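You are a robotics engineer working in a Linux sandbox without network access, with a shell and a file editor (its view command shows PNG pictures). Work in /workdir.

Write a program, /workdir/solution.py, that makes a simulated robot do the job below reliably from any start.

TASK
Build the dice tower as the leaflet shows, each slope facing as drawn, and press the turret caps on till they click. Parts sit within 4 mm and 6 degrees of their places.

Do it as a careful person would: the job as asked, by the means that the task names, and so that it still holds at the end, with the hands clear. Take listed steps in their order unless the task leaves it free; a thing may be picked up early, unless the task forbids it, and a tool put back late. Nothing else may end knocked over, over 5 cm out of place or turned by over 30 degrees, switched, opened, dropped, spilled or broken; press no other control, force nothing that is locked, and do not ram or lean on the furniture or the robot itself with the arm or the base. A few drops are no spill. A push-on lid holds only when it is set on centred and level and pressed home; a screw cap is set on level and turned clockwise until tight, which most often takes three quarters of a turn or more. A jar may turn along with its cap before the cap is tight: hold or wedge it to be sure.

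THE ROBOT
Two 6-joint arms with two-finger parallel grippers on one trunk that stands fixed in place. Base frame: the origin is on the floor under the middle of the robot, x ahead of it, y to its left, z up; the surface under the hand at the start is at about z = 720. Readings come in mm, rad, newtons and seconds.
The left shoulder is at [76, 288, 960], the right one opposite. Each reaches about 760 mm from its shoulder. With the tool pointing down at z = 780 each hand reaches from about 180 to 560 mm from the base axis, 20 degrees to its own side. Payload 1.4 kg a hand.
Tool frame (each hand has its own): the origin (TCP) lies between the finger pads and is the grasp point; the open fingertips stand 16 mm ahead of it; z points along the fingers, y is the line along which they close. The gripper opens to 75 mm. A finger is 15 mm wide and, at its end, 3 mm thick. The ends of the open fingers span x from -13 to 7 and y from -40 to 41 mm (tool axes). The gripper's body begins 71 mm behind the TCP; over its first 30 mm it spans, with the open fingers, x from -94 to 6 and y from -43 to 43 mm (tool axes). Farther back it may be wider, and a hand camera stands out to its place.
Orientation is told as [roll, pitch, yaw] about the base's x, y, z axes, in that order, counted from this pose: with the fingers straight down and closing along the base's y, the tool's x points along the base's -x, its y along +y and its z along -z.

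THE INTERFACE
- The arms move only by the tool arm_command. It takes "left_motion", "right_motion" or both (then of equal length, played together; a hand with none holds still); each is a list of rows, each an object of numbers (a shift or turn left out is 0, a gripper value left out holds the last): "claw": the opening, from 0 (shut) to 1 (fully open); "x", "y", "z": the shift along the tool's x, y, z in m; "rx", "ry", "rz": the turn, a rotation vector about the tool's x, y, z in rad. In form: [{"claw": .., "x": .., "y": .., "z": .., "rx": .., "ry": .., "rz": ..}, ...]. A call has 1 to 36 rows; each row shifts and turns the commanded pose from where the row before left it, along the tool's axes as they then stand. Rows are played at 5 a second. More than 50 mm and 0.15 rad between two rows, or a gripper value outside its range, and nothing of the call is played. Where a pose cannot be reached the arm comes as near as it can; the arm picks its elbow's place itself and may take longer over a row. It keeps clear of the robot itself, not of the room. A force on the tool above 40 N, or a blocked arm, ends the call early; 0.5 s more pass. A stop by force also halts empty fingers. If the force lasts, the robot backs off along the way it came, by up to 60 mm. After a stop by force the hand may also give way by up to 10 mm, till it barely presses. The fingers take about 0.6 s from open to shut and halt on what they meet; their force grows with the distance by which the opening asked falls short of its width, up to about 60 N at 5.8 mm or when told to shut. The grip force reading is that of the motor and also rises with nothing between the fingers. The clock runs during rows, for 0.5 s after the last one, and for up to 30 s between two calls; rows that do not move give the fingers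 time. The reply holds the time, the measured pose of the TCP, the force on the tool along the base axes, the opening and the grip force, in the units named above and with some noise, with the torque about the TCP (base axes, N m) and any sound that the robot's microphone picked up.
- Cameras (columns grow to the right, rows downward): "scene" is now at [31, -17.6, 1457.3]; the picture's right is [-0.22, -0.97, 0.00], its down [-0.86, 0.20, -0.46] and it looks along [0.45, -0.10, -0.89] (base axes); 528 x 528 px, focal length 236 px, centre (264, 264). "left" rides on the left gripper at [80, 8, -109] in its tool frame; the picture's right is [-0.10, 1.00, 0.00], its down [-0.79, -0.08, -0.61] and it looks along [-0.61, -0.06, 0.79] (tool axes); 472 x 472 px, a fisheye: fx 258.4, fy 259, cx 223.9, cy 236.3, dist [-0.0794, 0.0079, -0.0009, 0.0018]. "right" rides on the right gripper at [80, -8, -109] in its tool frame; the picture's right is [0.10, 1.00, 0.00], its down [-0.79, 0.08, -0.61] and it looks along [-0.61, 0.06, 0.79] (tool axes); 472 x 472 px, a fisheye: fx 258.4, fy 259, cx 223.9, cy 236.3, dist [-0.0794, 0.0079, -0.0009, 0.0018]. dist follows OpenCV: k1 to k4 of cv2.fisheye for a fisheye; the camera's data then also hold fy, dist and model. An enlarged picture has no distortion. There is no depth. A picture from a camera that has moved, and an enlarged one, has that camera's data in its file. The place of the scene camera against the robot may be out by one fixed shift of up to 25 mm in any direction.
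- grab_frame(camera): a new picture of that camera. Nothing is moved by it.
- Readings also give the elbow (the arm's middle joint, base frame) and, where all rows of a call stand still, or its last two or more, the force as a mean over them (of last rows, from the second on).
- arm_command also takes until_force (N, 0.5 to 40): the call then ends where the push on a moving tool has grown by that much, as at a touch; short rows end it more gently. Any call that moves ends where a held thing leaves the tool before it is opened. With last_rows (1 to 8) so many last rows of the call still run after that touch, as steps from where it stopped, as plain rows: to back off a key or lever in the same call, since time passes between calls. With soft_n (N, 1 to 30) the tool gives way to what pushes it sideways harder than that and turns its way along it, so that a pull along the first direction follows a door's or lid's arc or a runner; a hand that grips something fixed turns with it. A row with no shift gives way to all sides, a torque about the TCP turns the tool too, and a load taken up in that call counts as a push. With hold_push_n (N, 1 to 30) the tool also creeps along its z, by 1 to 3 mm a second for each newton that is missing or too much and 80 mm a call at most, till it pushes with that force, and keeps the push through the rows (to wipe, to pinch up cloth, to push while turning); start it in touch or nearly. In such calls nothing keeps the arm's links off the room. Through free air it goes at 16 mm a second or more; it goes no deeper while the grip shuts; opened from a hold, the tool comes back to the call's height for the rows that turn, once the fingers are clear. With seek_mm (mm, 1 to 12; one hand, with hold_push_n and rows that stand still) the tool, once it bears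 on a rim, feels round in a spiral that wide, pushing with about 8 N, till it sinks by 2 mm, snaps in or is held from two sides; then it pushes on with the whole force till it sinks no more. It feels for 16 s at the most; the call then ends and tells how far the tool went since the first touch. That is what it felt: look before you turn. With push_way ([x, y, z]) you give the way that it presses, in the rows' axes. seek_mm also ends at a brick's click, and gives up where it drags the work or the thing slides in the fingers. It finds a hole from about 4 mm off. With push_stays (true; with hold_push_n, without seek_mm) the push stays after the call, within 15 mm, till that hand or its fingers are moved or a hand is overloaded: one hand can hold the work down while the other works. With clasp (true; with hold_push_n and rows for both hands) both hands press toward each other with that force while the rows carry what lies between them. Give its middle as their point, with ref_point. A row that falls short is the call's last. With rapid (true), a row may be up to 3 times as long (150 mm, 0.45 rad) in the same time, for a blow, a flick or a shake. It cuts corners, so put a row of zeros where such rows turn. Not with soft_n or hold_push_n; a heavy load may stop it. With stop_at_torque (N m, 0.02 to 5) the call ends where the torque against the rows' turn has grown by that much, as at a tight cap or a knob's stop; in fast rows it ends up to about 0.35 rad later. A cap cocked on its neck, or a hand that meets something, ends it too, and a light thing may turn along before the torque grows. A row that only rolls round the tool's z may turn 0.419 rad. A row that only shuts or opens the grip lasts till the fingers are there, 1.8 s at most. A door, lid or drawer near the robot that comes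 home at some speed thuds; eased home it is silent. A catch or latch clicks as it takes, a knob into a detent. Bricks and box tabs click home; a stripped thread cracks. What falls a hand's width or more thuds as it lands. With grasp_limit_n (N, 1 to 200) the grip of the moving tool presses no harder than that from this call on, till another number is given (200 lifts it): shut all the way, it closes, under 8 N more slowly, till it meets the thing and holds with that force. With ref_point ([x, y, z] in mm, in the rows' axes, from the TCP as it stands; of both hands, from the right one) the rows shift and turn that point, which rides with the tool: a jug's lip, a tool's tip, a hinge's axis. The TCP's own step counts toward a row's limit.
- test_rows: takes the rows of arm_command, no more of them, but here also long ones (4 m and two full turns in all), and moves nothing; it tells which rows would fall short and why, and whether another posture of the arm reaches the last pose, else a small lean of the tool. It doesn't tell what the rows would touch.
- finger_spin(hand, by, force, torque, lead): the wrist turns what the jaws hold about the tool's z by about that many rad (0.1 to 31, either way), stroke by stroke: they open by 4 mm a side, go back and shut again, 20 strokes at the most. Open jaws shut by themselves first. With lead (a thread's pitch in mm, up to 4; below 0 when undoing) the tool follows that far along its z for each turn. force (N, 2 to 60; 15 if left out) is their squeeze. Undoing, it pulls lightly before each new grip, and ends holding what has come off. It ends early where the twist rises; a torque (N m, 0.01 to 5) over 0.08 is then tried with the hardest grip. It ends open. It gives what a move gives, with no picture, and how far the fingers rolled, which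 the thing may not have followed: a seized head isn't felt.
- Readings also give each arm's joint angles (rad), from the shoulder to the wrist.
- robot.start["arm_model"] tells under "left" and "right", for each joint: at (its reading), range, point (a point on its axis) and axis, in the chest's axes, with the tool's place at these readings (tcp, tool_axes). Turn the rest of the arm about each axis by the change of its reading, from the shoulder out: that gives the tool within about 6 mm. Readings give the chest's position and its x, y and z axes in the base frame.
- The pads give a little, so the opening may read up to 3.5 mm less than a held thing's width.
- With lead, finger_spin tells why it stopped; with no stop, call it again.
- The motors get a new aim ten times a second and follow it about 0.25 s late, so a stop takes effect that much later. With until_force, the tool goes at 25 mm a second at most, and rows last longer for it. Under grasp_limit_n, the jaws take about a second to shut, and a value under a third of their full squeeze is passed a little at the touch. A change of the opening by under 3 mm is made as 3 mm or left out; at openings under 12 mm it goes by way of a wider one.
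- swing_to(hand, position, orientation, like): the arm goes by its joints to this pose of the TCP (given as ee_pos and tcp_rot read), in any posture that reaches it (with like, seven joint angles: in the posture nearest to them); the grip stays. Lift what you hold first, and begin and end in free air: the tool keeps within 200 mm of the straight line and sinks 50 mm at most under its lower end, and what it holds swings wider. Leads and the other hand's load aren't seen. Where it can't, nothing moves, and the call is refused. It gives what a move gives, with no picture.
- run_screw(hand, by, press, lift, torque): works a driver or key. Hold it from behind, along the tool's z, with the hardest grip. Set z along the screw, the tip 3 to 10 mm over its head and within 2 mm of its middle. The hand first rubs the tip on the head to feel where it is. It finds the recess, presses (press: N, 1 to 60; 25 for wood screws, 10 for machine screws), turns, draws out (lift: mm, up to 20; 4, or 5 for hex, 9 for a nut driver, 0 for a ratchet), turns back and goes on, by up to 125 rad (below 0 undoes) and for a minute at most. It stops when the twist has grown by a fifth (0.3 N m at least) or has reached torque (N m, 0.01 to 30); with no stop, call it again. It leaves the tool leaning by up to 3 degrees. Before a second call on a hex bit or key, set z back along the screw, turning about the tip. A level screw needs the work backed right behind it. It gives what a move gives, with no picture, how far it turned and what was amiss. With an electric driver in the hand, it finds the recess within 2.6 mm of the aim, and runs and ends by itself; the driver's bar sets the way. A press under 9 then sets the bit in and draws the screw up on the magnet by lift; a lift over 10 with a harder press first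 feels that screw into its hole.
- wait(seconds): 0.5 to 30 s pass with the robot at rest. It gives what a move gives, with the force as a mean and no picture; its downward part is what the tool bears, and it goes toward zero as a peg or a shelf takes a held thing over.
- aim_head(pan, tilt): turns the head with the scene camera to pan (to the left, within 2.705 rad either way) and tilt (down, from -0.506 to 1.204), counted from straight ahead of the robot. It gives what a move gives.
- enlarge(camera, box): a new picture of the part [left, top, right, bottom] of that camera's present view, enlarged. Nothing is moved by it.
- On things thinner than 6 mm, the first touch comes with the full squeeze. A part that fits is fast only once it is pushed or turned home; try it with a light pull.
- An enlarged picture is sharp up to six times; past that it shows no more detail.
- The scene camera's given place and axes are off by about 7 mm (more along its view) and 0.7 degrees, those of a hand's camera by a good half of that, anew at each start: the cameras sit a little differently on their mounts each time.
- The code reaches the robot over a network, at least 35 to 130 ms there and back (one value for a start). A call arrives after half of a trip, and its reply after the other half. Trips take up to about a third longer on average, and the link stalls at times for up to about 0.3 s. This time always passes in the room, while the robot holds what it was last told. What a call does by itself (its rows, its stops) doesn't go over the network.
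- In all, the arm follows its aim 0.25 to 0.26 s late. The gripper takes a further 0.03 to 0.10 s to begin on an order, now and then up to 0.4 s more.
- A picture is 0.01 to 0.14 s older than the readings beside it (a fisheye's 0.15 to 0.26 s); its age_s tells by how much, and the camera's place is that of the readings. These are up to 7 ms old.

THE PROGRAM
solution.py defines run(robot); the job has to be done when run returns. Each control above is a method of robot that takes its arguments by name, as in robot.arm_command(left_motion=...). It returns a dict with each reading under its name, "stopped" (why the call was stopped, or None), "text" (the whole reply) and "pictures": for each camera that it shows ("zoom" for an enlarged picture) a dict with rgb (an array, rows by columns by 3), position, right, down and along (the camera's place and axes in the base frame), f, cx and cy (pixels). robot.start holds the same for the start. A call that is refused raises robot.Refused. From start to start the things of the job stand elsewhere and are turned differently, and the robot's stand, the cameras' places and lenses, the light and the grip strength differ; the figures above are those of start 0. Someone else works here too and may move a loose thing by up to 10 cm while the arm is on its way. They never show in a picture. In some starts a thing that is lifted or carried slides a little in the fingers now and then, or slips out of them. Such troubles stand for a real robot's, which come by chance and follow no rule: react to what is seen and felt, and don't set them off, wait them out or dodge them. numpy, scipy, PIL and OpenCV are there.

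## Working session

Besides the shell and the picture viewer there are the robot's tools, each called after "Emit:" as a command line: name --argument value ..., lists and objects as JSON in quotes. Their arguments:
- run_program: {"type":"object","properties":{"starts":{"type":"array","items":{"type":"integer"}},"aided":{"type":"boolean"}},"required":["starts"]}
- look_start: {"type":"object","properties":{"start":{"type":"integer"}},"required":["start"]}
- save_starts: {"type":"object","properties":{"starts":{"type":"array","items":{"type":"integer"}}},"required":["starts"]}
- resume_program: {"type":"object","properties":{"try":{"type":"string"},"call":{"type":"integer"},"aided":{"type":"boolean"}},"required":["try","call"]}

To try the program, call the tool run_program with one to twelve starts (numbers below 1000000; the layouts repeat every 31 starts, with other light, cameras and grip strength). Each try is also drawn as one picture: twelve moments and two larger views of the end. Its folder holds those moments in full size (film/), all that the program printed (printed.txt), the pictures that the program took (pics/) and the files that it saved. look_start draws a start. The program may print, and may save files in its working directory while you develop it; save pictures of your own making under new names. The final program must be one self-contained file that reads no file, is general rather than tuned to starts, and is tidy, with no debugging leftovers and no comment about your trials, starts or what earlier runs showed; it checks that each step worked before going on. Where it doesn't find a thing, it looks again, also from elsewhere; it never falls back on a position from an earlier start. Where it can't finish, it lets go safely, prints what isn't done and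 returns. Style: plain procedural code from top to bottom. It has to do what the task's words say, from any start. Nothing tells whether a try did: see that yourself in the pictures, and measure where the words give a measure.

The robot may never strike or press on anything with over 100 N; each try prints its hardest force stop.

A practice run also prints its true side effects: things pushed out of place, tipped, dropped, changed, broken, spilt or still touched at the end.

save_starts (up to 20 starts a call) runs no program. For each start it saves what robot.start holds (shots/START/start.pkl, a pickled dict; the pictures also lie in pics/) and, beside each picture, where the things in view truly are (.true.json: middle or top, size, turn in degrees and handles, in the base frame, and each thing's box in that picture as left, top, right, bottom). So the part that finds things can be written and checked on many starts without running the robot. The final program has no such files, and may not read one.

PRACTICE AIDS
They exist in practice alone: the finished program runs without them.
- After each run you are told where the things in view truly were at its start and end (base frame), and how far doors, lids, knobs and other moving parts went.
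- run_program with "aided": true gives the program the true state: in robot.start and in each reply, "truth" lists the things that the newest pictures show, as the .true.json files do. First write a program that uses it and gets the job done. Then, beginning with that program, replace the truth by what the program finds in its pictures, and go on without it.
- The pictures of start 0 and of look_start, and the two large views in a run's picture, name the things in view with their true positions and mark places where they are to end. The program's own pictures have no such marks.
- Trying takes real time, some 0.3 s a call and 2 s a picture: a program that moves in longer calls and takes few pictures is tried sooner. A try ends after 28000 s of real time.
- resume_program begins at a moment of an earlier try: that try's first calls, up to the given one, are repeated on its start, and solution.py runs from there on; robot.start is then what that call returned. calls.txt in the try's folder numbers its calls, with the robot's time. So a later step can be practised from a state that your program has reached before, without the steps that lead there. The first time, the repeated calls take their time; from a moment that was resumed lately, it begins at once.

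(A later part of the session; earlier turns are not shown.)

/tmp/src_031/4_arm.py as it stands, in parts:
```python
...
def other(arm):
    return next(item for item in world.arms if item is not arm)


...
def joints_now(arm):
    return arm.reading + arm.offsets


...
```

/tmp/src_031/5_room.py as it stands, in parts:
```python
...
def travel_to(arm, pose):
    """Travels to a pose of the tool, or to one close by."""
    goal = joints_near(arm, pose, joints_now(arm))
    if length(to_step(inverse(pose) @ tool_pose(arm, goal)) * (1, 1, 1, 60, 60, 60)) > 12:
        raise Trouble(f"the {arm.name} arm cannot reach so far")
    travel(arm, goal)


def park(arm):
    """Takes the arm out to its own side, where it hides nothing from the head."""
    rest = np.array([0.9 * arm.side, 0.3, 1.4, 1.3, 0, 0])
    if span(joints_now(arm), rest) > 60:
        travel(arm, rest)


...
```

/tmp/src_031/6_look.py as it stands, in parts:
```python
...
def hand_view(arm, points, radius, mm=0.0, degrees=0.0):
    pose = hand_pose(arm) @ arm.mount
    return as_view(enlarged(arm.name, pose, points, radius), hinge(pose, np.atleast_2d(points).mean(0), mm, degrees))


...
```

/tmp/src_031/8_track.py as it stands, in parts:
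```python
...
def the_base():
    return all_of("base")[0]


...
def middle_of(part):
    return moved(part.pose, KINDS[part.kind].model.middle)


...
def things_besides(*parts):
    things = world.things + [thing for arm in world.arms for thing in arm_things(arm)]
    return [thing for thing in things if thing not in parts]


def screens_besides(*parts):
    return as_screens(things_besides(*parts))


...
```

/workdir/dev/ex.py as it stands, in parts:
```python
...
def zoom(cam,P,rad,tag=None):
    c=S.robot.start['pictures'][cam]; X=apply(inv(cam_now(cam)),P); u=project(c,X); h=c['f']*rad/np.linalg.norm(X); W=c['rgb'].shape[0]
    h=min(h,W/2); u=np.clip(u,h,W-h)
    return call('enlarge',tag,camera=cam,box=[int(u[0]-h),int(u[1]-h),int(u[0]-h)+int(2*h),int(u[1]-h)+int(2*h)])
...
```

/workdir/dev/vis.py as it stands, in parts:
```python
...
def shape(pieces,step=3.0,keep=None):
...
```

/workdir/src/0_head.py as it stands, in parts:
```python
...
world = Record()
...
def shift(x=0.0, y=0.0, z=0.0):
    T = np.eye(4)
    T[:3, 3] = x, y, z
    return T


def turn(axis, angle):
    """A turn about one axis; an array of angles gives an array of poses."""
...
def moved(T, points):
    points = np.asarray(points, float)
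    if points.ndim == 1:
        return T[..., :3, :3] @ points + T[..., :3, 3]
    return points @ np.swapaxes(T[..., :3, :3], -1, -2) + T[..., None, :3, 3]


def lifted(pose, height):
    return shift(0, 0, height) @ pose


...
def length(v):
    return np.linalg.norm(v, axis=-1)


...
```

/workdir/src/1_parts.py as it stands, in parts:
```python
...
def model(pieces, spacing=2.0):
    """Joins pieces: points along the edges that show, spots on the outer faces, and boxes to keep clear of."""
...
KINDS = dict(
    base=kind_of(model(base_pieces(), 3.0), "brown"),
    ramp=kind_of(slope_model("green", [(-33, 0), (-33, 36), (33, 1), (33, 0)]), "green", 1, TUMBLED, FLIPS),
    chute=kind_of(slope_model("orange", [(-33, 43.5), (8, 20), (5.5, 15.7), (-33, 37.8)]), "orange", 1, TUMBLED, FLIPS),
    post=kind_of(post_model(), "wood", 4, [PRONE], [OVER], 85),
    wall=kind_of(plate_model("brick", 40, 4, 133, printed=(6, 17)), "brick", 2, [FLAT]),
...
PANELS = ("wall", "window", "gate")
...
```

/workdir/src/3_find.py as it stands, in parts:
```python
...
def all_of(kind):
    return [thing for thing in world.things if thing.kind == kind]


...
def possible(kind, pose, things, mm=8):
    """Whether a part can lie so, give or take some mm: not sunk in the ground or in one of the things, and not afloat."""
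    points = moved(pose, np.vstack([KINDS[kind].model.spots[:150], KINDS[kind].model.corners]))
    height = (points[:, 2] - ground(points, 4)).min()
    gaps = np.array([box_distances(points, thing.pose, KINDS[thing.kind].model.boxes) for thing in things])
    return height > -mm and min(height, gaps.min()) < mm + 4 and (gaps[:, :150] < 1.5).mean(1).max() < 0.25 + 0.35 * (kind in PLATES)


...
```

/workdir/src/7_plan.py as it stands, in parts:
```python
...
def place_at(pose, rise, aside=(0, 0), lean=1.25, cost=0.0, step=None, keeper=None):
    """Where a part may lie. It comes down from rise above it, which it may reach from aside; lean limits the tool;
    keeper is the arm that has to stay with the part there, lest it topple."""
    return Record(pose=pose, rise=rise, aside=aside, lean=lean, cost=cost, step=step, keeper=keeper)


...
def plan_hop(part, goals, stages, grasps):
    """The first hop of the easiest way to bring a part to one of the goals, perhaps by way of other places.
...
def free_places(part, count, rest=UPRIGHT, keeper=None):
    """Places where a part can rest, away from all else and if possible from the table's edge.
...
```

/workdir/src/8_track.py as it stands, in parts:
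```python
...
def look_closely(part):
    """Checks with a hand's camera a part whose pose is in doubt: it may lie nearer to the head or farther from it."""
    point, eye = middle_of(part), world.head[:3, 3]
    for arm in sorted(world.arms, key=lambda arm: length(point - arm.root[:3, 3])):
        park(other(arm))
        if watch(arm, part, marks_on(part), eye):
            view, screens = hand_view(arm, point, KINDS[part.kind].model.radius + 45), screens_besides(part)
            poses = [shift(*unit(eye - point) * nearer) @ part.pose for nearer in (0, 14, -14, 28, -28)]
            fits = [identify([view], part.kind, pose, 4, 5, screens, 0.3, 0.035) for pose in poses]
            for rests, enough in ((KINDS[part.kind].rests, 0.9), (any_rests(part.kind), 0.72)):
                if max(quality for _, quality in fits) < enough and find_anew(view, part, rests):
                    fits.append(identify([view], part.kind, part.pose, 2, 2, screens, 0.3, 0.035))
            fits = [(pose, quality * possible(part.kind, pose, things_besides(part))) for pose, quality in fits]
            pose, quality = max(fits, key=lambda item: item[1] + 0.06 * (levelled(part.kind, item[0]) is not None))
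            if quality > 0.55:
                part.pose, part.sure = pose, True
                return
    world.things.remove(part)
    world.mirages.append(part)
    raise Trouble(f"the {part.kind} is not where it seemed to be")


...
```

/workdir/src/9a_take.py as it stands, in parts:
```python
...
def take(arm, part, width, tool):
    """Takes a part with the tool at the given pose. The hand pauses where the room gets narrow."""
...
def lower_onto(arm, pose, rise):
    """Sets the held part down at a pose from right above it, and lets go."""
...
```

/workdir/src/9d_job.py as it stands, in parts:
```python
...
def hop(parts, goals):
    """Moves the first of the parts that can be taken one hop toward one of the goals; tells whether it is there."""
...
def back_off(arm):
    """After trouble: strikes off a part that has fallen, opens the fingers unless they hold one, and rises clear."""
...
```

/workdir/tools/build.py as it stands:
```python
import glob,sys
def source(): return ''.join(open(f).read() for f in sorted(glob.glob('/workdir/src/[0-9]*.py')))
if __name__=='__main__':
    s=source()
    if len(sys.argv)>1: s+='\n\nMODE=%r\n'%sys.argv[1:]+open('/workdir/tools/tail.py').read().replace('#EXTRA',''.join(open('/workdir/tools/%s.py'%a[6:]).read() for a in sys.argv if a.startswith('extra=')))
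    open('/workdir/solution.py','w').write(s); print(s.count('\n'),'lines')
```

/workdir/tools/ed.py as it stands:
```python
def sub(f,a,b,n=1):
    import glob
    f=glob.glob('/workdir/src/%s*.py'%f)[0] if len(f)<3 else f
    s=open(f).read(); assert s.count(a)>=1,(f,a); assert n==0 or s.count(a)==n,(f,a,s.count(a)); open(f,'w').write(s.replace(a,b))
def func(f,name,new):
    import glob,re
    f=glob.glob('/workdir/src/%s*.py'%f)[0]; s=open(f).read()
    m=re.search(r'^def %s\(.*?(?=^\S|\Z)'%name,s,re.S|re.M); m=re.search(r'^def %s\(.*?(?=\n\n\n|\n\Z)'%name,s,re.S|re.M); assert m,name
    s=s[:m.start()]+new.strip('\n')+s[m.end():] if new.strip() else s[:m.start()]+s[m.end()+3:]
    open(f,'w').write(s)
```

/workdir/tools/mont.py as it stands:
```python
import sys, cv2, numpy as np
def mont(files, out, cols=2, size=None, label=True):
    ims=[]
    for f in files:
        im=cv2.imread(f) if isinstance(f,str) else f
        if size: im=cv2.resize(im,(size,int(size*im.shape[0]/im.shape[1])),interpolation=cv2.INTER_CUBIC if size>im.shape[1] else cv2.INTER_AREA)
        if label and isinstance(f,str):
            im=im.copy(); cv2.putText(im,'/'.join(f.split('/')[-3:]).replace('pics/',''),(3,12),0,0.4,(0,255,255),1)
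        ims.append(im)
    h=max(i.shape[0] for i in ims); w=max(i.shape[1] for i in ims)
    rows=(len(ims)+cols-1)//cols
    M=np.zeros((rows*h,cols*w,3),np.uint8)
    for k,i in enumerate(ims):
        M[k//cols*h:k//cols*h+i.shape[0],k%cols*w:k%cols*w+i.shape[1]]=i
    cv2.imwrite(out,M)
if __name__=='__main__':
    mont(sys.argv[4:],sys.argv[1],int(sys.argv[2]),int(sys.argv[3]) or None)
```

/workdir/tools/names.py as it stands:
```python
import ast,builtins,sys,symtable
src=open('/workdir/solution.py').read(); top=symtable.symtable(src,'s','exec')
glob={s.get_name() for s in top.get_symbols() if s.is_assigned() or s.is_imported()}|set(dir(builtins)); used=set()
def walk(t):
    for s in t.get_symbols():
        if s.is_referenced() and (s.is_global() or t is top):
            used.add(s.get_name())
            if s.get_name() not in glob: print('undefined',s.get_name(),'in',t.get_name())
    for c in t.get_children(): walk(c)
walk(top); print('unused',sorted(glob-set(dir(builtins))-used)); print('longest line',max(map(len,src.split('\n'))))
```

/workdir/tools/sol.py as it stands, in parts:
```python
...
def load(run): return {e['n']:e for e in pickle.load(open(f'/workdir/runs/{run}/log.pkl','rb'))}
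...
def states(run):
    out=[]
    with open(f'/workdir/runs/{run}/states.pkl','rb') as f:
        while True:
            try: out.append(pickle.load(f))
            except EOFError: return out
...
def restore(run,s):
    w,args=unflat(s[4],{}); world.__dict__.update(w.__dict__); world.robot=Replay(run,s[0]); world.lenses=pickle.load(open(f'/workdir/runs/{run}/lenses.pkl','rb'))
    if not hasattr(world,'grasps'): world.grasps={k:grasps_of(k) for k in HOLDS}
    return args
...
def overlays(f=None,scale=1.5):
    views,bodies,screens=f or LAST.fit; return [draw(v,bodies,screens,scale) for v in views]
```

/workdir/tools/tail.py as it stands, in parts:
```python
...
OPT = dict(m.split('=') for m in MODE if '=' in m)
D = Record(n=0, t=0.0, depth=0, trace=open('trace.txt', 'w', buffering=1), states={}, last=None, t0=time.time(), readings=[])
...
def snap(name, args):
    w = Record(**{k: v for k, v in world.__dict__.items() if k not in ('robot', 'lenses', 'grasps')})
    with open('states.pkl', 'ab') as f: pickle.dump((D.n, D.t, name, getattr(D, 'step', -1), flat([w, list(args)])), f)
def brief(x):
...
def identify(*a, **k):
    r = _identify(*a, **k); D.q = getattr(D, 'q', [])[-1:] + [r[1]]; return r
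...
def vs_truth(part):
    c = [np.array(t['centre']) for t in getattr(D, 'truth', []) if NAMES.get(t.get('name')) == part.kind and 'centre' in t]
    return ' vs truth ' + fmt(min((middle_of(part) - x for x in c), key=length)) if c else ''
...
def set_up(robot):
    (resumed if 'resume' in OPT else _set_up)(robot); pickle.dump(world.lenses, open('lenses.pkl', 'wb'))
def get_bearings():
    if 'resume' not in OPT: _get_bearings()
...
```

```bash
cd /workdir/tools; python3 rp.py 044_start67:71 044_start67:77 044_start67:83 2>&1 | tail -5 | cut -c1-300; ls ../runs/044_start67/pics | tail -30 | tr '\n' ' '; sed -n '/^def refine/,/^def near/p;/^def identify/,/^def levelled/p' ../src/3_find.py; sed -n '/^def plate_model/,/^def crown/p' ../src/1_parts.py
```

```text
    ~~~~^^^^^^^^^^^^^^^^^^^^^^^^^^^^^^^^^^^^^^^^^^^^^^^^^^^^^^^^^^^^^^^^^^^^^^^^^^^^^^^^^^^^^
  File "/workdir/src/4_arm.py", line 144, in send
    except world.robot.Refused as refusal:
           ^^^^^^^^^^^^^^^^^^^
AttributeError: 'Replay' object has no attribute 'Refused'
089_zoom.json 089_zoom.png 093_zoom.json 093_zoom.png 097_zoom.json 097_zoom.png 101_zoom.json 101_zoom.png 105_zoom.json 105_zoom.png 109_zoom.json 109_zoom.png 115_zoom.json 115_zoom.png 125_zoom.json 125_zoom.png def refine(views, kind, pose, mm, degrees, screens=(), axes=np.eye(4)):
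    """Fits one part near a pose; gives the fitted pose, and how well its edges and its colours agree, from 0 to 1."""
    shape = KINDS[kind].model
    part = body(shape, hinge(pose, moved(pose, shape.middle), mm, degrees, axes))
    search(views, [part], part.chain[0], screens)
    fit(views, [part], screens, (4, 3, 2, 2))
    return untwisted(kind, chained(part.chain), pose), part.agree * min(part.count / 25, 1), colour_match(views, part, screens)


def near(kind, a, b, mm, degrees):
def identify(views, kind, pose, mm, degrees, screens=(), colour_share=0.6, trust=0.0):
    """Like refine, but also tries the part turned in the ways that look much the same; gives a pose and its quality.

    Another turn has to be better by trust than the given one; with a trust of 1, none is tried.
    """
    fits = [refine(views, kind, pose, mm, degrees, screens)]
    fits += [refine(views, kind, fits[0][0] @ flip, 1.5, 1.5, screens) for flip in KINDS[kind].lookalikes if trust < 1]
    for (turned, edges, _), flip in zip(fits[1:], KINDS[kind].lookalikes):
        if edges > fits[0][1]:
            fits[0] = max(fits[0], refine(views, kind, turned @ flip, 1.5, 1.5, screens), key=lambda item: item[1])
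    fits = [(pose, edges * (1 - colour_share + colour_share * colours)) for pose, edges, colours in fits]
    return max(fits, key=lambda item: item[1] + 0.06 * (item[0][2, 2] > 0.9) + trust * (item is fits[0]))


def levelled(kind, pose, most=0.22):
def plate_model(paint, half, thick, height, cut=(3, 6), notch=(0, 0), printed=()):
    """An upright plate with cut corners, and perhaps a notch in its lower edge or lines printed at some heights."""
    side = [(half - cut[0], 0), (half, cut[1]), (half, height - cut[1]), (half - cut[0], height)]
    ys = (-thick / 2, thick / 2)
    if not notch[0]:
        lines = [np.array([(-16, y, z), (16, y, z), (0, np.sign(y), 0), (0, np.sign(y), 0)]) for y in ys for z in printed]
        return model([prism([(s * x, z) for s in SIGNS for x, z in side], ys, paint), Record(planes=None, lines=lines)])
    legs = [prism([(s * x, z) for x, z in side + [(notch[0], height), (notch[0], 0)]], ys, paint) for s in SIGNS]
    return model(legs + [block((-notch[0], notch[0]), ys, (notch[1], height), paint)])


def crown_model():
```

```bash
cd /workdir/tools; cat > t8.py <<'E'
from sol import *
import sol
run='044_start67'; ims=[]
for n in (71,77,83):
    s=[s for s in states(run) if s[0]==n][0]; part=restore(run,s)[0]; world.robot.n=n-1
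    R=[r for r in pickle.load(open(f'/workdir/runs/{run}/readings.pkl','rb'))]
    name=[l for l in open(f'/workdir/runs/{run}/calls.txt') if l.split()[0]==str(n)][0]; print(name[:150])
    arm=world.arms['right' in name]
    v=hand_view(arm,middle_of(part),100)
    r=identify([v],'wall',part.pose,1,1,screens_besides(part),0.3,0.035); print(r[1],middle_of(part))
    ims+=overlays()
    t=shift(362,-130.5,722)@turn(X,-np.pi/2)
    for k in range(3):
        r=identify([v],'wall',t,4,5,screens_besides(part),0.3,0.035); print(r[1],moved(r[0],KINDS['wall'].model.middle))
    ims+=overlays()
mont(ims,'/workdir/v/a.png',3,520)
E
python3 t8.py
```

```text
71 181.6 s enlarge

0.0 [351.52 -63.61 722.  ]
0.0 [362. -64. 722.]
0.0 [362. -64. 722.]
0.0 [362. -64. 722.]
77 244.5 s enlarge

0.0 [353.2  -65.05 722.  ]
0.0 [362. -64. 722.]
0.0 [362. -64. 722.]
0.0 [362. -64. 722.]
83 308.6 s enlarge

0.0 [466.52 166.42 743.65]
0.0 [362. -64. 722.]
0.0 [362. -64. 722.]
0.0 [362. -64. 722.]
```

View /workdir/v/a.png

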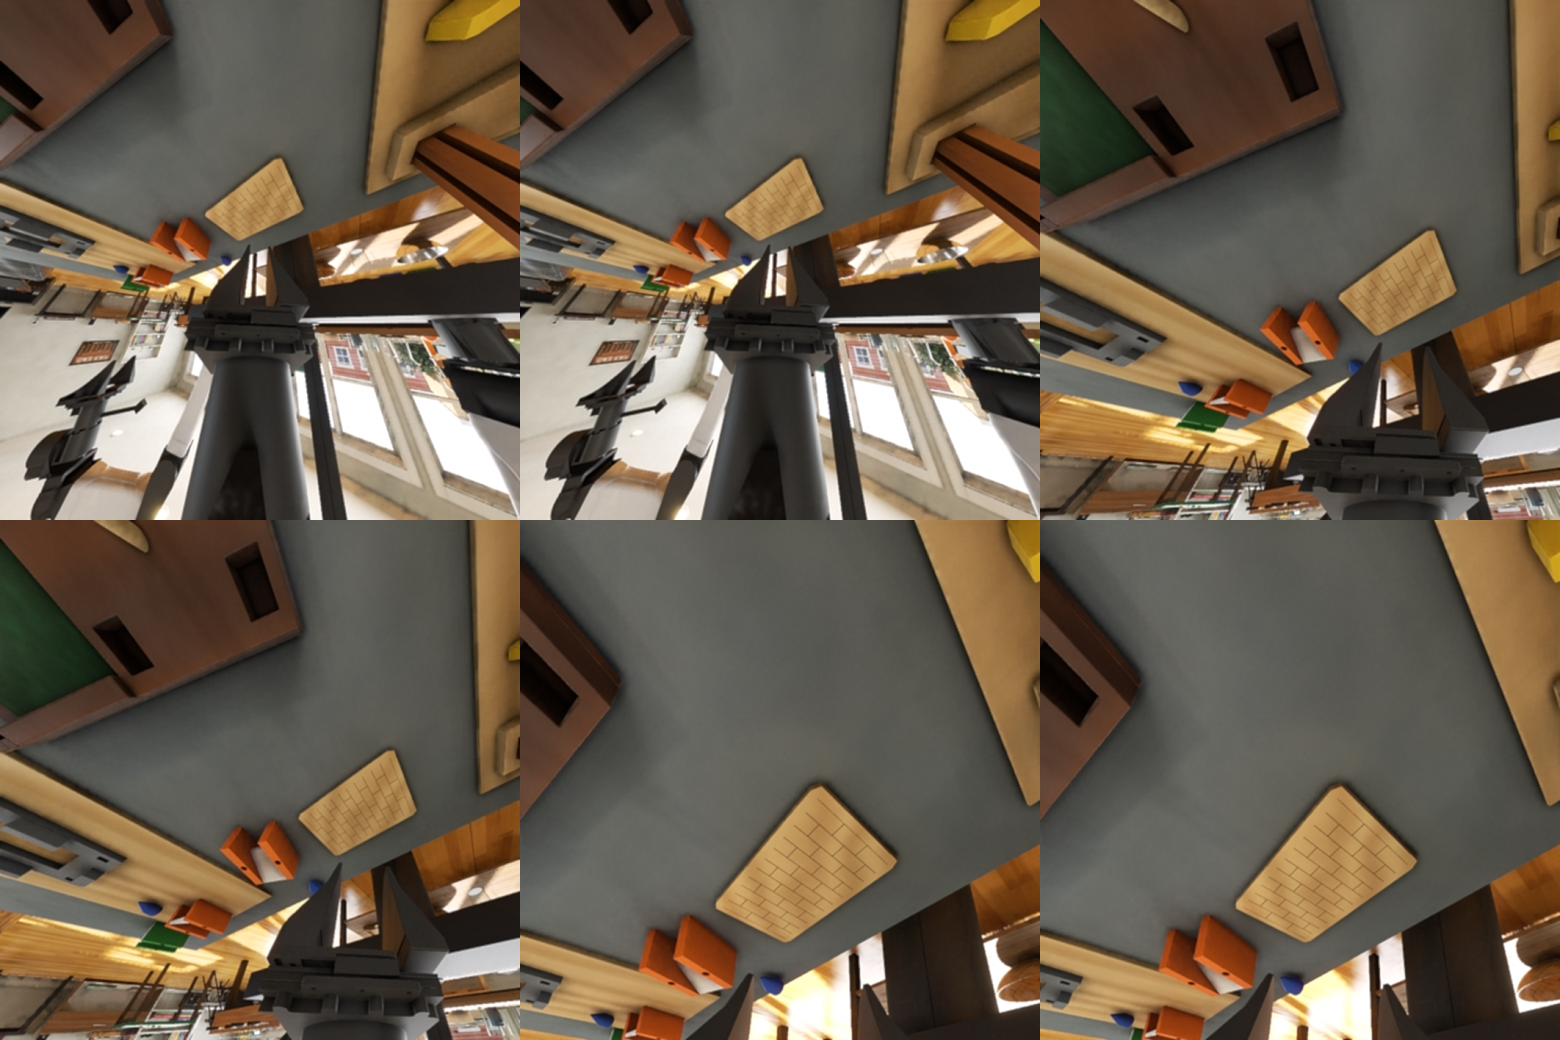

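```bash
cd /workdir; sed -n '66,100p' runs/044_start67/calls.txt | tr '\n' ';'; echo; cut -c1-170 runs/044_start67/trace.txt | grep -v plan_hop | head -60; python3 -c "
import json,glob
for f in sorted(glob.glob('runs/044_start67/pics/*zoom.json')):
    d=json.load(open(f)); print(f[-13:],d['f'],d['position'],d['along'])"
```

```text
66 147.6 s wait;67 153.3 s arm_command;68 153.4 s enlarge;69 178.0 s arm_command;70 181.6 s arm_command;71 181.6 s enlarge;72 210.6 s arm_command;73 212.8 s arm_command;74 212.9 s enlarge;75 241.7 s arm_command;76 244.5 s arm_command;77 244.5 s enlarge;78 273.4 s arm_command;79 276.6 s arm_command;80 276.6 s enlarge;81 306.2 s arm_command;82 308.5 s arm_command;83 308.6 s enlarge;84 340.1 s arm_command;85 348.4 s arm_command;86 350.4 s arm_command;87 351.1 s swing_to;88 351.1 s enlarge;89 356.1 s arm_command;90 358.0 s arm_command;91 359.7 s arm_command;92 361.5 s arm_command;93 369.6 s arm_command;94 371.0 s arm_command;95 378.7 s arm_command;96 378.7 s enlarge;
  68  153.3 back_off left 
  68  153.3 back_off right 
  69  178.0  = set_fingers 21.1 -> 21.1
  69  178.0 look_closely wall@[356 -130 722 0 90] 
  69  178.0  = route right 1 cpu 0.0
  70  181.6  . right 10 miss [-1.0 -1.4 -1.8] [-0 7 -3 6 3 5]
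  71  181.6 back_off left 
  71  181.6 back_off right 
  72  210.6  = set_fingers 29.1 -> 29.2
  72  210.6 look_closely wall@[352 -130 722 -180 90] 
  72  210.6  = route right 1 cpu 0.0
  73  212.8  . right 4 miss [-0.9 0.1 0.3] [3 -4 4 -2 4 2]
  74  212.8 back_off left 
  74  212.8 back_off right 
  75  241.7  = set_fingers 37.2 -> 37.1
  75  241.7 look_closely wall@[351 -130 722 180 90] 
  75  241.7  = route right 1 cpu 0.0
  76  244.5  . right 6 miss [2.3 0.8 -0.0] [-1 4 -7 -2 2 3]
  77  244.5 back_off left 
  77  244.5 back_off right 
  78  273.4  = set_fingers 45.1 -> 45.2
  78  273.4 look_closely wall@[354 -132 722 -180 90] 
  78  273.4  = route right 1 cpu 0.0
  79  276.6  . right 8 miss [1.0 2.4 1.4] [5 -2 -5 -2 -0 4]
  80  276.6 back_off left 
  80  276.6 back_off right 
  81  306.2  = set_fingers 53.2 -> 53.1
  81  306.2 look_closely wall@[351 -129 722 180 90] 
  81  306.2  = route right 1 cpu 0.0
  82  308.5  . right 4 miss [-0.3 2.3 -0.8] [5 8 -9 4 -2 3]
  83  308.5 take right wall@[529 145 753 -110 98] 17.24 T[488 125 755 58] 
  84  340.1  = set_fingers 37.2 -> 37.1
  84  340.1  = route right 3 cpu 0.5
  86  350.4  . right 39 miss [-0.6 -2.0 -3.1] [-2 2 1 7 2 -4]
  88  351.1  = look_at_part False q 0.41 [0.0 0.0 0.0][0.0 0.0 0.0] tilt 98.0 vs truth [104.5 230.4 21.7]
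  88  351.1  RAISE take Trouble('the wall is not where it was') 
  88  351.1 back_off left 
  88  351.1 back_off right 
  89  356.1  = set_fingers 45.1 -> 45.2
  90  358.0  . right 2 miss [-0.8 -0.2 0.8] [0 -4 10 -13 -0 1]
  91  359.7  . right 2 miss [2.0 1.3 2.7] [0 -0 -1 -15 1 1]
  92  361.5  . right 2 miss [3.9 1.7 3.6] [-1 4 -16 2 -0 -1]
  92  361.5 look_closely wall@[529 145 753 -110 98] 
  92  361.5  = route right 2 cpu 0.4
  94  371.0  . right 36 miss [-1.3 1.8 -1.2] [1 1 4 6 -0 -3]
  94  371.0  = route left 1 cpu 0.0
  95  378.7  . left 28 miss [1.2 1.2 0.8] [0 -4 -1 -1 -8 2]
089_zoom.json 265.1 [395.6, -200.9, 939.6] [-0.1875, 0.7858, -0.5894]
093_zoom.json 110.1 [452.2, -149.2, 877.8] [-0.6983, 0.5318, -0.4791]
097_zoom.json 110.1 [444.8, -178.5, 854.3] [-0.6213, 0.7093, -0.3328]
101_zoom.json 154.5 [455.8, -121.0, 932.9] [-0.6729, 0.3941, -0.626]
105_zoom.json 110.1 [462.6, -191.2, 863.2] [-0.5684, 0.766, -0.3005]
109_zoom.json 272.7 [469.0, -212.8, 903.5] [-0.5906, 0.7256, -0.3531]
115_zoom.json 166.7 [366.3, 25.6, 825.6] [0.8924, 0.367, -0.2626]
125_zoom.json 110.1 [457.8, 343.2, 834.4] [0.0627, -0.998, -0.0129]
```

```bash
cd /workdir/tools; cat > t8.py <<'E'
from sol import *
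import sol
run='044_start67'; ims=[]
for n in (71,80,83):
    s=[s for s in states(run) if s[0]==n][0]; part=restore(run,s)[0]; world.robot.n=n-1
    arm=world.arms[1]; print(joints_now(arm),arm.offsets*1000)
    part.pose=shift(352,-130.5,722)@turn(X,-np.pi/2)
    v=hand_view(arm,middle_of(part),100)
    for x in (352,362):
      t=shift(x,-130.5,722)@turn(X,-np.pi/2)
      r=identify([v],'wall',t,4,5,screens_besides(part),0.3,0.035); print(r[1],moved(r[0],KINDS['wall'].model.middle),possible('wall',r[0],things_besides(part)))
      ims+=overlays()
mont(ims,'/workdir/v/a.png',3,520)
E
python3 t8.py
```

```text
[ 0.58  0.62  1.71  0.97 -0.38 -1.89] [  5.79   0.75   5.76  11.48  12.69 -37.92]
0.8980687863604967 [351.76 -63.7  721.47] True
0.8660415887486103 [351.91 -63.74 721.67] True
[ 0.44  0.8   1.41  1.21 -0.56 -1.69] [  5.79   0.75   5.76  11.48  12.69 -37.92]
0.7672729914964632 [352.63 -62.57 722.24] True
0.7340927851754565 [353.11 -64.2  722.84] True
[ 0.39  0.6   1.57  1.16 -0.51 -1.86] [  5.79   0.75   5.76  11.48  12.69 -37.92]
0.706451420867166 [353.03 -62.33 721.3 ] True
0.7064893295945124 [352.99 -62.31 721.24] True
```

View /workdir/v/a.png

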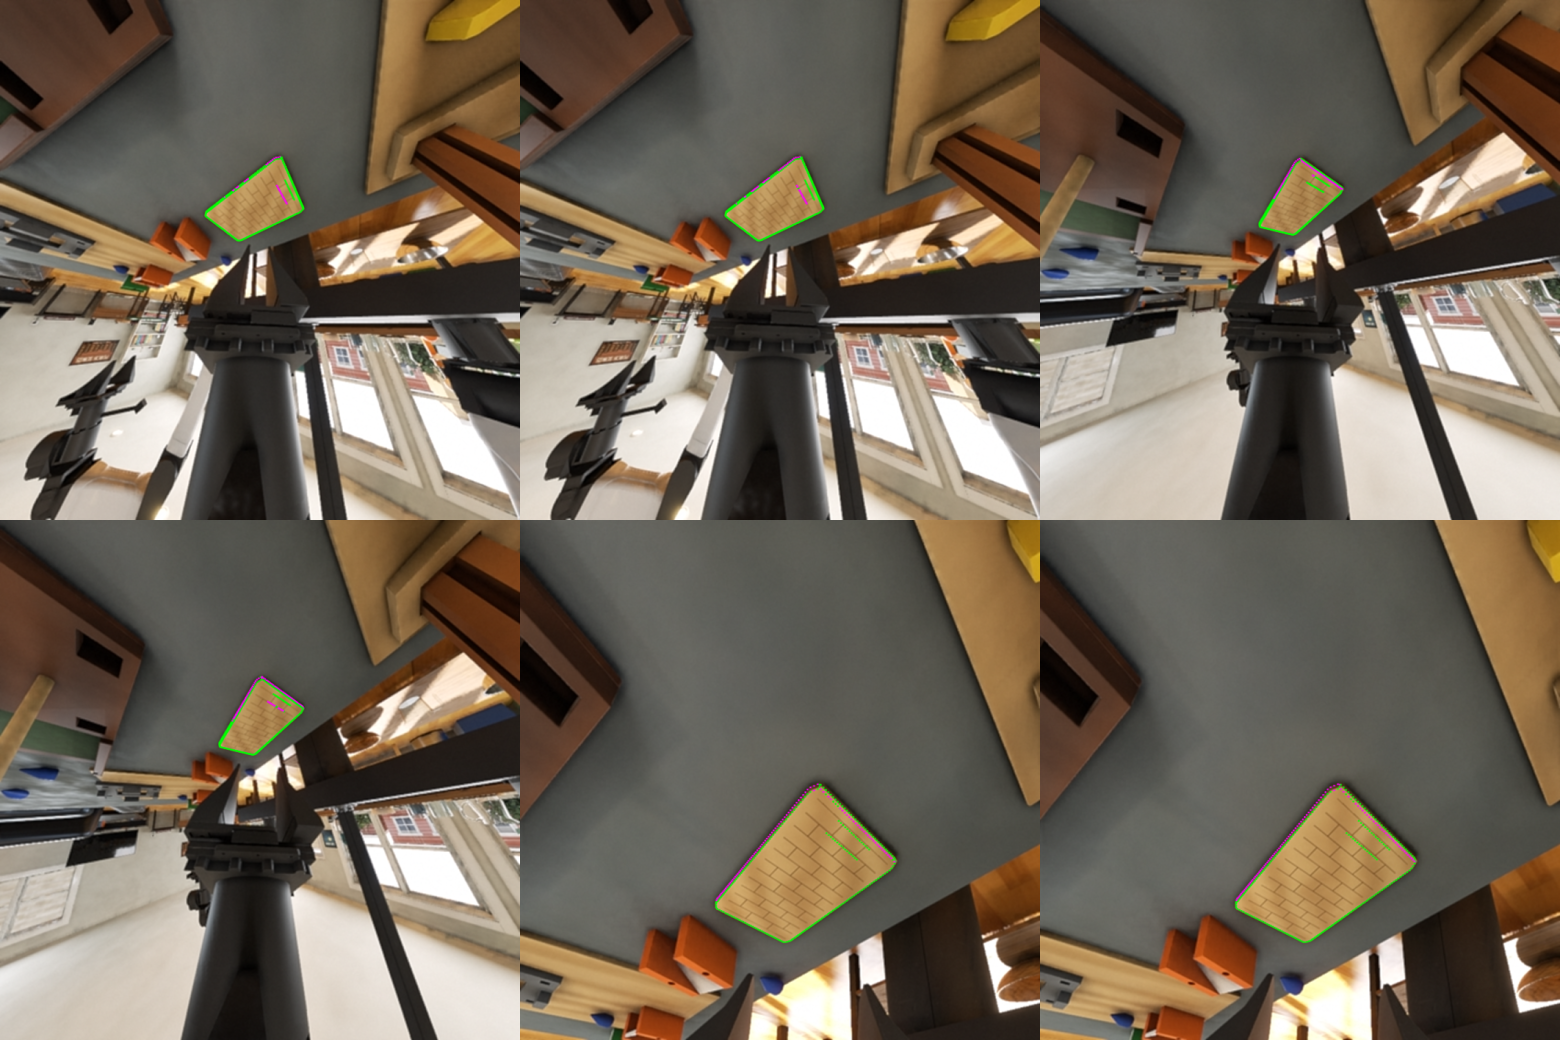

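```bash
cd /workdir; cat > /tmp/e.py <<'E'
import sys; sys.path.insert(0,'/workdir/tools')
from ed import *
sub('8','''    point, eye = middle_of(part), world.head[:3, 3]
    for arm in sorted''','''    point, eye, shape = middle_of(part), world.head[:3, 3], KINDS[part.kind].model
    for arm in sorted''')
sub('8','hand_view(arm, point, KINDS[part.kind].model.radius + 45), screens_besides(part)','hand_view(arm, point, 0.6 * shape.radius + 55), screens_besides(part)')
sub('8','''for pose, quality in fits]
            pose, quality = max(fits, key=lambda item: item[1] + 0.06''','''for pose, quality in fits
                    if length(moved(pose, shape.middle) - point) < 90]
            pose, quality = max(fits, key=lambda item: item[1] + 0.06''')
E
python3 /tmp/e.py; cat > tools/flat.py <<'E'
def lay_down(kind, rng):
    part = all_of(kind)[0]; rack = all_of('rack')[0].pose
    for _ in range(40):
        if rng.random() < 0.6: stand = rack @ shift(rng.uniform(290, 310), rng.uniform(-60, 60), 1) @ turn(Z, rng.uniform(-0.15, 0.15) + np.pi * rng.integers(2))
        else: stand = rack @ shift(rng.uniform(100, 200), -180, 1) @ turn(Z, rng.uniform(1.7, 4.6))
        plan = plan_hop(part, [place_at(stand, 55)], [], world.grasps[kind])
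        if plan: break
    a = plan.arm; park(other(a))
    take(a, part, plan.width, plan.tools[0])
    travel_to(a, lifted(plan.tools[1], 55)); lower_onto(a, stand @ turn(X, -0.25), 80)
    part.pose = lifted(stand, 1) @ turn(X, -np.pi / 2); part.sure = False
    return part
def _run(robot):
    set_up(robot); get_bearings(); world.site = the_base().pose
    rng = np.random.default_rng(int(abs(robot.start['left_ee_pos'][0]) * 10))
    if 'resume' not in OPT:
        lay_down(PANELS[rng.integers(3)], rng); snap('do_step', []); print('resume at', D.n)
    part = [p for p in world.things if p.kind in PANELS and not p.racked][0]
    goal = [p for p in free_places(part, 60) if p.pose[0, 3] < 480]
    for _ in range(16):
        try:
            if hop([part], goal): print('DONE'); break
        except Replan: pass
        except Trouble as t:
            print(t)
            for a in world.arms: back_off(a)
            if part not in world.things or len(part.failures) > 3 or 'no way' in str(t) or 'does not stand' in str(t): break
        print(D.n, brief(part), vs_truth(part))
E
python3 tools/build.py extra=flat moves=1; python3 tools/names.py
```

```text
2685 lines
unused ['cap_hold', 'os', 'state']
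longest line 323
```

Emit:
run_program --starts '[20,21,22,23]' --aided true

```text
start 20: the program ran to its end; ended at 308 s after 132 calls; force stops 0; side effects: none; picture: runs/045_start20/film.png
truly, at the start (base frame, mm): dice tower base middle [517.0, -134.0, 792.0], turned -101.0 degrees; dice ramp middle [368.0, -107.0, 742.0], turned 19.0 degrees; dice chute middle [412.0, 389.0, 742.0], turned 131.0 degrees; dice chute middle [262.0, 134.0, 747.0], turned -120.0 degrees; corner post middle [340.0, -341.0, 813.0], turned -110.0 degrees; corner post middle [321.0, -393.0, 813.0], turned -110.0 degrees; corner post middle [302.0, -444.0, 813.0], turned -110.0 degrees; corner post middle [283.0, -496.0, 813.0], turned -110.0 degrees; wall panel middle [509.0, -404.0, 794.0], turned -20.0 degrees; wall panel middle [471.0, -507.0, 794.0], turned -20.0 degrees; gate panel middle [451.0, -558.0, 794.0], turned -20.0 degrees; window panel middle [490.0, -455.0, 794.0], turned -20.0 degrees; tower crown middle [485.0, 126.0, 741.0], turned -13.0 degrees; end fence middle [387.0, -401.0, 745.0], turned -110.0 degrees; turret cap middle [273.0, 392.0, 731.0], turned 124.0 degrees; turret cap middle [443.0, 228.0, 743.0], turned -92.0 degrees
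truly, at the end (base frame, mm): dice tower base middle [517.0, -134.0, 792.0], turned -101.0 degrees; dice ramp middle [368.0, -107.0, 742.0], turned 19.0 degrees; dice chute middle [412.0, 389.0, 742.0], turned 131.0 degrees; dice chute middle [262.0, 134.0, 747.0], turned -120.0 degrees; corner post middle [340.0, -341.0, 813.0], turned -110.0 degrees; corner post middle [321.0, -393.0, 813.0], turned -110.0 degrees; corner post middle [302.0, -444.0, 813.0], turned -110.0 degrees; corner post middle [283.0, -496.0, 813.0], turned -110.0 degrees; wall panel middle [509.0, -404.0, 794.0], turned -20.0 degrees; wall panel middle [471.0, -507.0, 794.0], turned -20.0 degrees; gate panel middle [451.0, -558.0, 794.0], turned -20.0 degrees; window panel middle [296.0, -658.0, 722.0], turned -61.0 degrees; tower crown middle [485.0, 126.0, 741.0], turned -13.0 degrees; end fence middle [387.0, -401.0, 745.0], turned -110.0 degrees; turret cap middle [273.0, 392.0, 731.0], turned 124.0 degrees; turret cap middle [443.0, 228.0, 743.0], turned -92.0 degrees
resume at 71
73 window@[346 -624 723 120 90]  vs truth [-8.0 2.1 0.8]
something keeps the hand from the window
85 window@[348 -626 721 120 89]  vs truth [-6.2 0.4 -0.0]
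87 window@[346 -626 723 119 90]  vs truth [-8.7 0.5 0.6]
something keeps the hand from the window
101 window@[348 -626 719 120 89]  vs truth [-5.3 -0.1 -1.1]
103 window@[346 -628 724 120 91]  vs truth [-7.7 -1.8 1.0]
something keeps the hand from the window
116 window@[348 -626 721 120 89]  vs truth [-5.8 -0.9 -0.1]
118 window@[346 -627 721 119 88]  vs truth [-8.2 -1.6 1.5]
something keeps the hand from the window
calls 132 sim 307.8 real 311 cpu 50

start 21: the program ran to its end; ended at 384 s after 163 calls; force stops 0; side effects: none; picture: runs/045_start21/film.png
truly, at the start (base frame, mm): dice tower base middle [612.0, -100.0, 792.0], turned 19.0 degrees; dice ramp middle [413.0, -46.0, 742.0], turned 96.0 degrees; dice chute middle [508.0, 448.0, 742.0], turned 44.0 degrees; dice chute middle [449.0, 306.0, 750.0], turned -152.0 degrees; corner post middle [400.0, -294.0, 813.0], turned -87.0 degrees; corner post middle [403.0, -349.0, 813.0], turned -87.0 degrees; corner post middle [406.0, -404.0, 813.0], turned -87.0 degrees; corner post middle [409.0, -459.0, 813.0], turned -87.0 degrees; wall panel middle [580.0, -284.0, 794.0], turned 3.0 degrees; wall panel middle [586.0, -394.0, 794.0], turned 3.0 degrees; gate panel middle [589.0, -449.0, 794.0], turned 3.0 degrees; window panel middle [583.0, -339.0, 794.0], turned 3.0 degrees; tower crown middle [565.0, 154.0, 741.0], turned -55.0 degrees; end fence middle [467.0, -331.0, 745.0], turned -87.0 degrees; turret cap middle [405.0, 447.0, 731.0], turned 13.0 degrees; turret cap middle [522.0, 280.0, 743.0], turned -91.0 degrees
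truly, at the end (base frame, mm): dice tower base middle [558.0, -143.0, 792.0], turned 19.0 degrees; dice ramp middle [413.0, -46.0, 742.0], turned 96.0 degrees; dice chute middle [508.0, 448.0, 742.0], turned 44.0 degrees; dice chute middle [449.0, 306.0, 750.0], turned -152.0 degrees; corner post middle [400.0, -294.0, 813.0], turned -87.0 degrees; corner post middle [403.0, -349.0, 813.0], turned -87.0 degrees; corner post middle [406.0, -404.0, 813.0], turned -87.0 degrees; corner post middle [409.0, -459.0, 813.0], turned -87.0 degrees; wall panel middle [580.0, -284.0, 794.0], turned 3.0 degrees; wall panel middle [586.0, -394.0, 794.0], turned 3.0 degrees; gate panel middle [628.0, -606.0, 722.0], turned 31.0 degrees; window panel middle [583.0, -339.0, 794.0], turned 3.0 degrees; tower crown middle [565.0, 154.0, 741.0], turned -55.0 degrees; end fence middle [467.0, -331.0, 745.0], turned -87.0 degrees; turret cap middle [405.0, 447.0, 731.0], turned 13.0 degrees; turret cap middle [522.0, 280.0, 743.0], turned -91.0 degrees
Trying again: the head does not see the base and the rack where they were.
Trying again: the sightings of the base do not agree.
resume at 142
144 gate@[593 -548 725 -149 89]  vs truth [-0.0 1.1 3.5]
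159 gate@[295 -601 722 -149 90]  vs truth [-298.3 -51.6 0.0]
the gate is not where it seemed to be
calls 163 sim 384.3 real 398 cpu 71

start 22: the program ran to its end; ended at 241 s after 99 calls; force stops 0; side effects: none; picture: runs/045_start22/film.png
truly, at the start (base frame, mm): dice tower base middle [560.0, 5.0, 792.0], turned 34.0 degrees; dice ramp middle [399.0, 198.0, 748.0], turned 12.0 degrees; dice chute middle [428.0, 435.0, 750.0], turned 178.0 degrees; dice chute middle [584.0, 319.0, 750.0], turned -65.0 degrees; corner post middle [338.0, -192.0, 813.0], turned -87.0 degrees; corner post middle [341.0, -247.0, 813.0], turned -87.0 degrees; corner post middle [343.0, -302.0, 813.0], turned -87.0 degrees; corner post middle [346.0, -357.0, 813.0], turned -87.0 degrees; wall panel middle [518.0, -184.0, 794.0], turned 3.0 degrees; wall panel middle [523.0, -294.0, 794.0], turned 3.0 degrees; gate panel middle [526.0, -349.0, 794.0], turned 3.0 degrees; window panel middle [521.0, -239.0, 794.0], turned 3.0 degrees; tower crown middle [476.0, 560.0, 733.0], turned 94.0 degrees; end fence middle [405.0, -229.0, 745.0], turned -87.0 degrees; turret cap middle [319.0, 113.0, 731.0], turned -173.0 degrees; turret cap middle [458.0, 290.0, 739.0], turned -176.0 degrees
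truly, at the end (base frame, mm): dice tower base middle [560.0, 5.0, 792.0], turned 34.0 degrees; dice ramp middle [399.0, 198.0, 748.0], turned 12.0 degrees; dice chute middle [428.0, 435.0, 750.0], turned 178.0 degrees; dice chute middle [584.0, 319.0, 750.0], turned -65.0 degrees; corner post middle [338.0, -192.0, 813.0], turned -87.0 degrees; corner post middle [341.0, -247.0, 813.0], turned -87.0 degrees; corner post middle [343.0, -302.0, 813.0], turned -87.0 degrees; corner post middle [346.0, -357.0, 813.0], turned -87.0 degrees; wall panel middle [518.0, -184.0, 794.0], turned 3.0 degrees; wall panel middle [523.0, -294.0, 794.0], turned 3.0 degrees; gate panel middle [662.0, -421.0, 722.0], turned 9.0 degrees; window panel middle [521.0, -239.0, 794.0], turned 3.0 degrees; tower crown middle [476.0, 560.0, 733.0], turned 94.0 degrees; end fence middle [405.0, -229.0, 745.0], turned -87.0 degrees; turret cap middle [319.0, 113.0, 731.0], turned -173.0 degrees; turret cap middle [458.0, 290.0, 739.0], turned -176.0 degrees
resume at 65
67 gate@[647 -299 723 -169 89]  vs truth [13.8 17.1 1.6]
81 gate@[663 -339 723 -169 89]  vs truth [13.7 16.7 1.9]
95 gate@[295 -590 722 -169 90]  vs truth [-353.8 -234.1 0.0]
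the gate is not where it seemed to be
calls 99 sim 241.1 real 272 cpu 57

start 23: the program ran to its end; ended at 183 s after 72 calls; force stops 0; side effects: none; picture: runs/045_start23/film.png
truly, at the start (base frame, mm): dice tower base middle [546.0, -73.0, 792.0], turned -171.0 degrees; dice ramp middle [323.0, 356.0, 750.0], turned 134.0 degrees; dice chute middle [329.0, 36.0, 742.0], turned 163.0 degrees; dice chute middle [335.0, -122.0, 742.0], turned -155.0 degrees; corner post middle [340.0, -311.0, 813.0], turned -87.0 degrees; corner post middle [343.0, -366.0, 813.0], turned -87.0 degrees; corner post middle [346.0, -421.0, 813.0], turned -87.0 degrees; corner post middle [349.0, -476.0, 813.0], turned -87.0 degrees; wall panel middle [519.0, -301.0, 794.0], turned 3.0 degrees; wall panel middle [526.0, -411.0, 794.0], turned 3.0 degrees; gate panel middle [529.0, -466.0, 794.0], turned 3.0 degrees; window panel middle [523.0, -356.0, 794.0], turned 3.0 degrees; tower crown middle [504.0, 130.0, 741.0], turned -116.0 degrees; end fence middle [407.0, -347.0, 745.0], turned -87.0 degrees; turret cap middle [753.0, 403.0, 731.0], turned 89.0 degrees; turret cap middle [444.0, 277.0, 743.0], turned -87.0 degrees
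truly, at the end (base frame, mm): dice tower base middle [546.0, -73.0, 792.0], turned -171.0 degrees; dice ramp middle [323.0, 356.0, 750.0], turned 134.0 degrees; dice chute middle [329.0, 36.0, 742.0], turned 163.0 degrees; dice chute middle [335.0, -122.0, 742.0], turned -155.0 degrees; corner post middle [340.0, -311.0, 813.0], turned -87.0 degrees; corner post middle [343.0, -366.0, 813.0], turned -87.0 degrees; corner post middle [346.0, -421.0, 813.0], turned -87.0 degrees; corner post middle [349.0, -476.0, 813.0], turned -87.0 degrees; wall panel middle [634.0, -411.0, 722.0], turned 0.0 degrees; wall panel middle [526.0, -411.0, 794.0], turned 3.0 degrees; gate panel middle [529.0, -466.0, 794.0], turned 3.0 degrees; window panel middle [523.0, -356.0, 794.0], turned 3.0 degrees; tower crown middle [504.0, 130.0, 741.0], turned -116.0 degrees; end fence middle [407.0, -347.0, 745.0], turned -87.0 degrees; turret cap middle [444.0, 277.0, 743.0], turned -87.0 degrees; turret cap middle [298.0, 164.0, 739.0], turned -92.0 degrees
resume at 69
71 wall@[647 -481 720 -179 88]  vs truth [11.3 -3.9 1.1]
no way to take the wall
calls 72 sim 182.8 real 207 cpu 42
```

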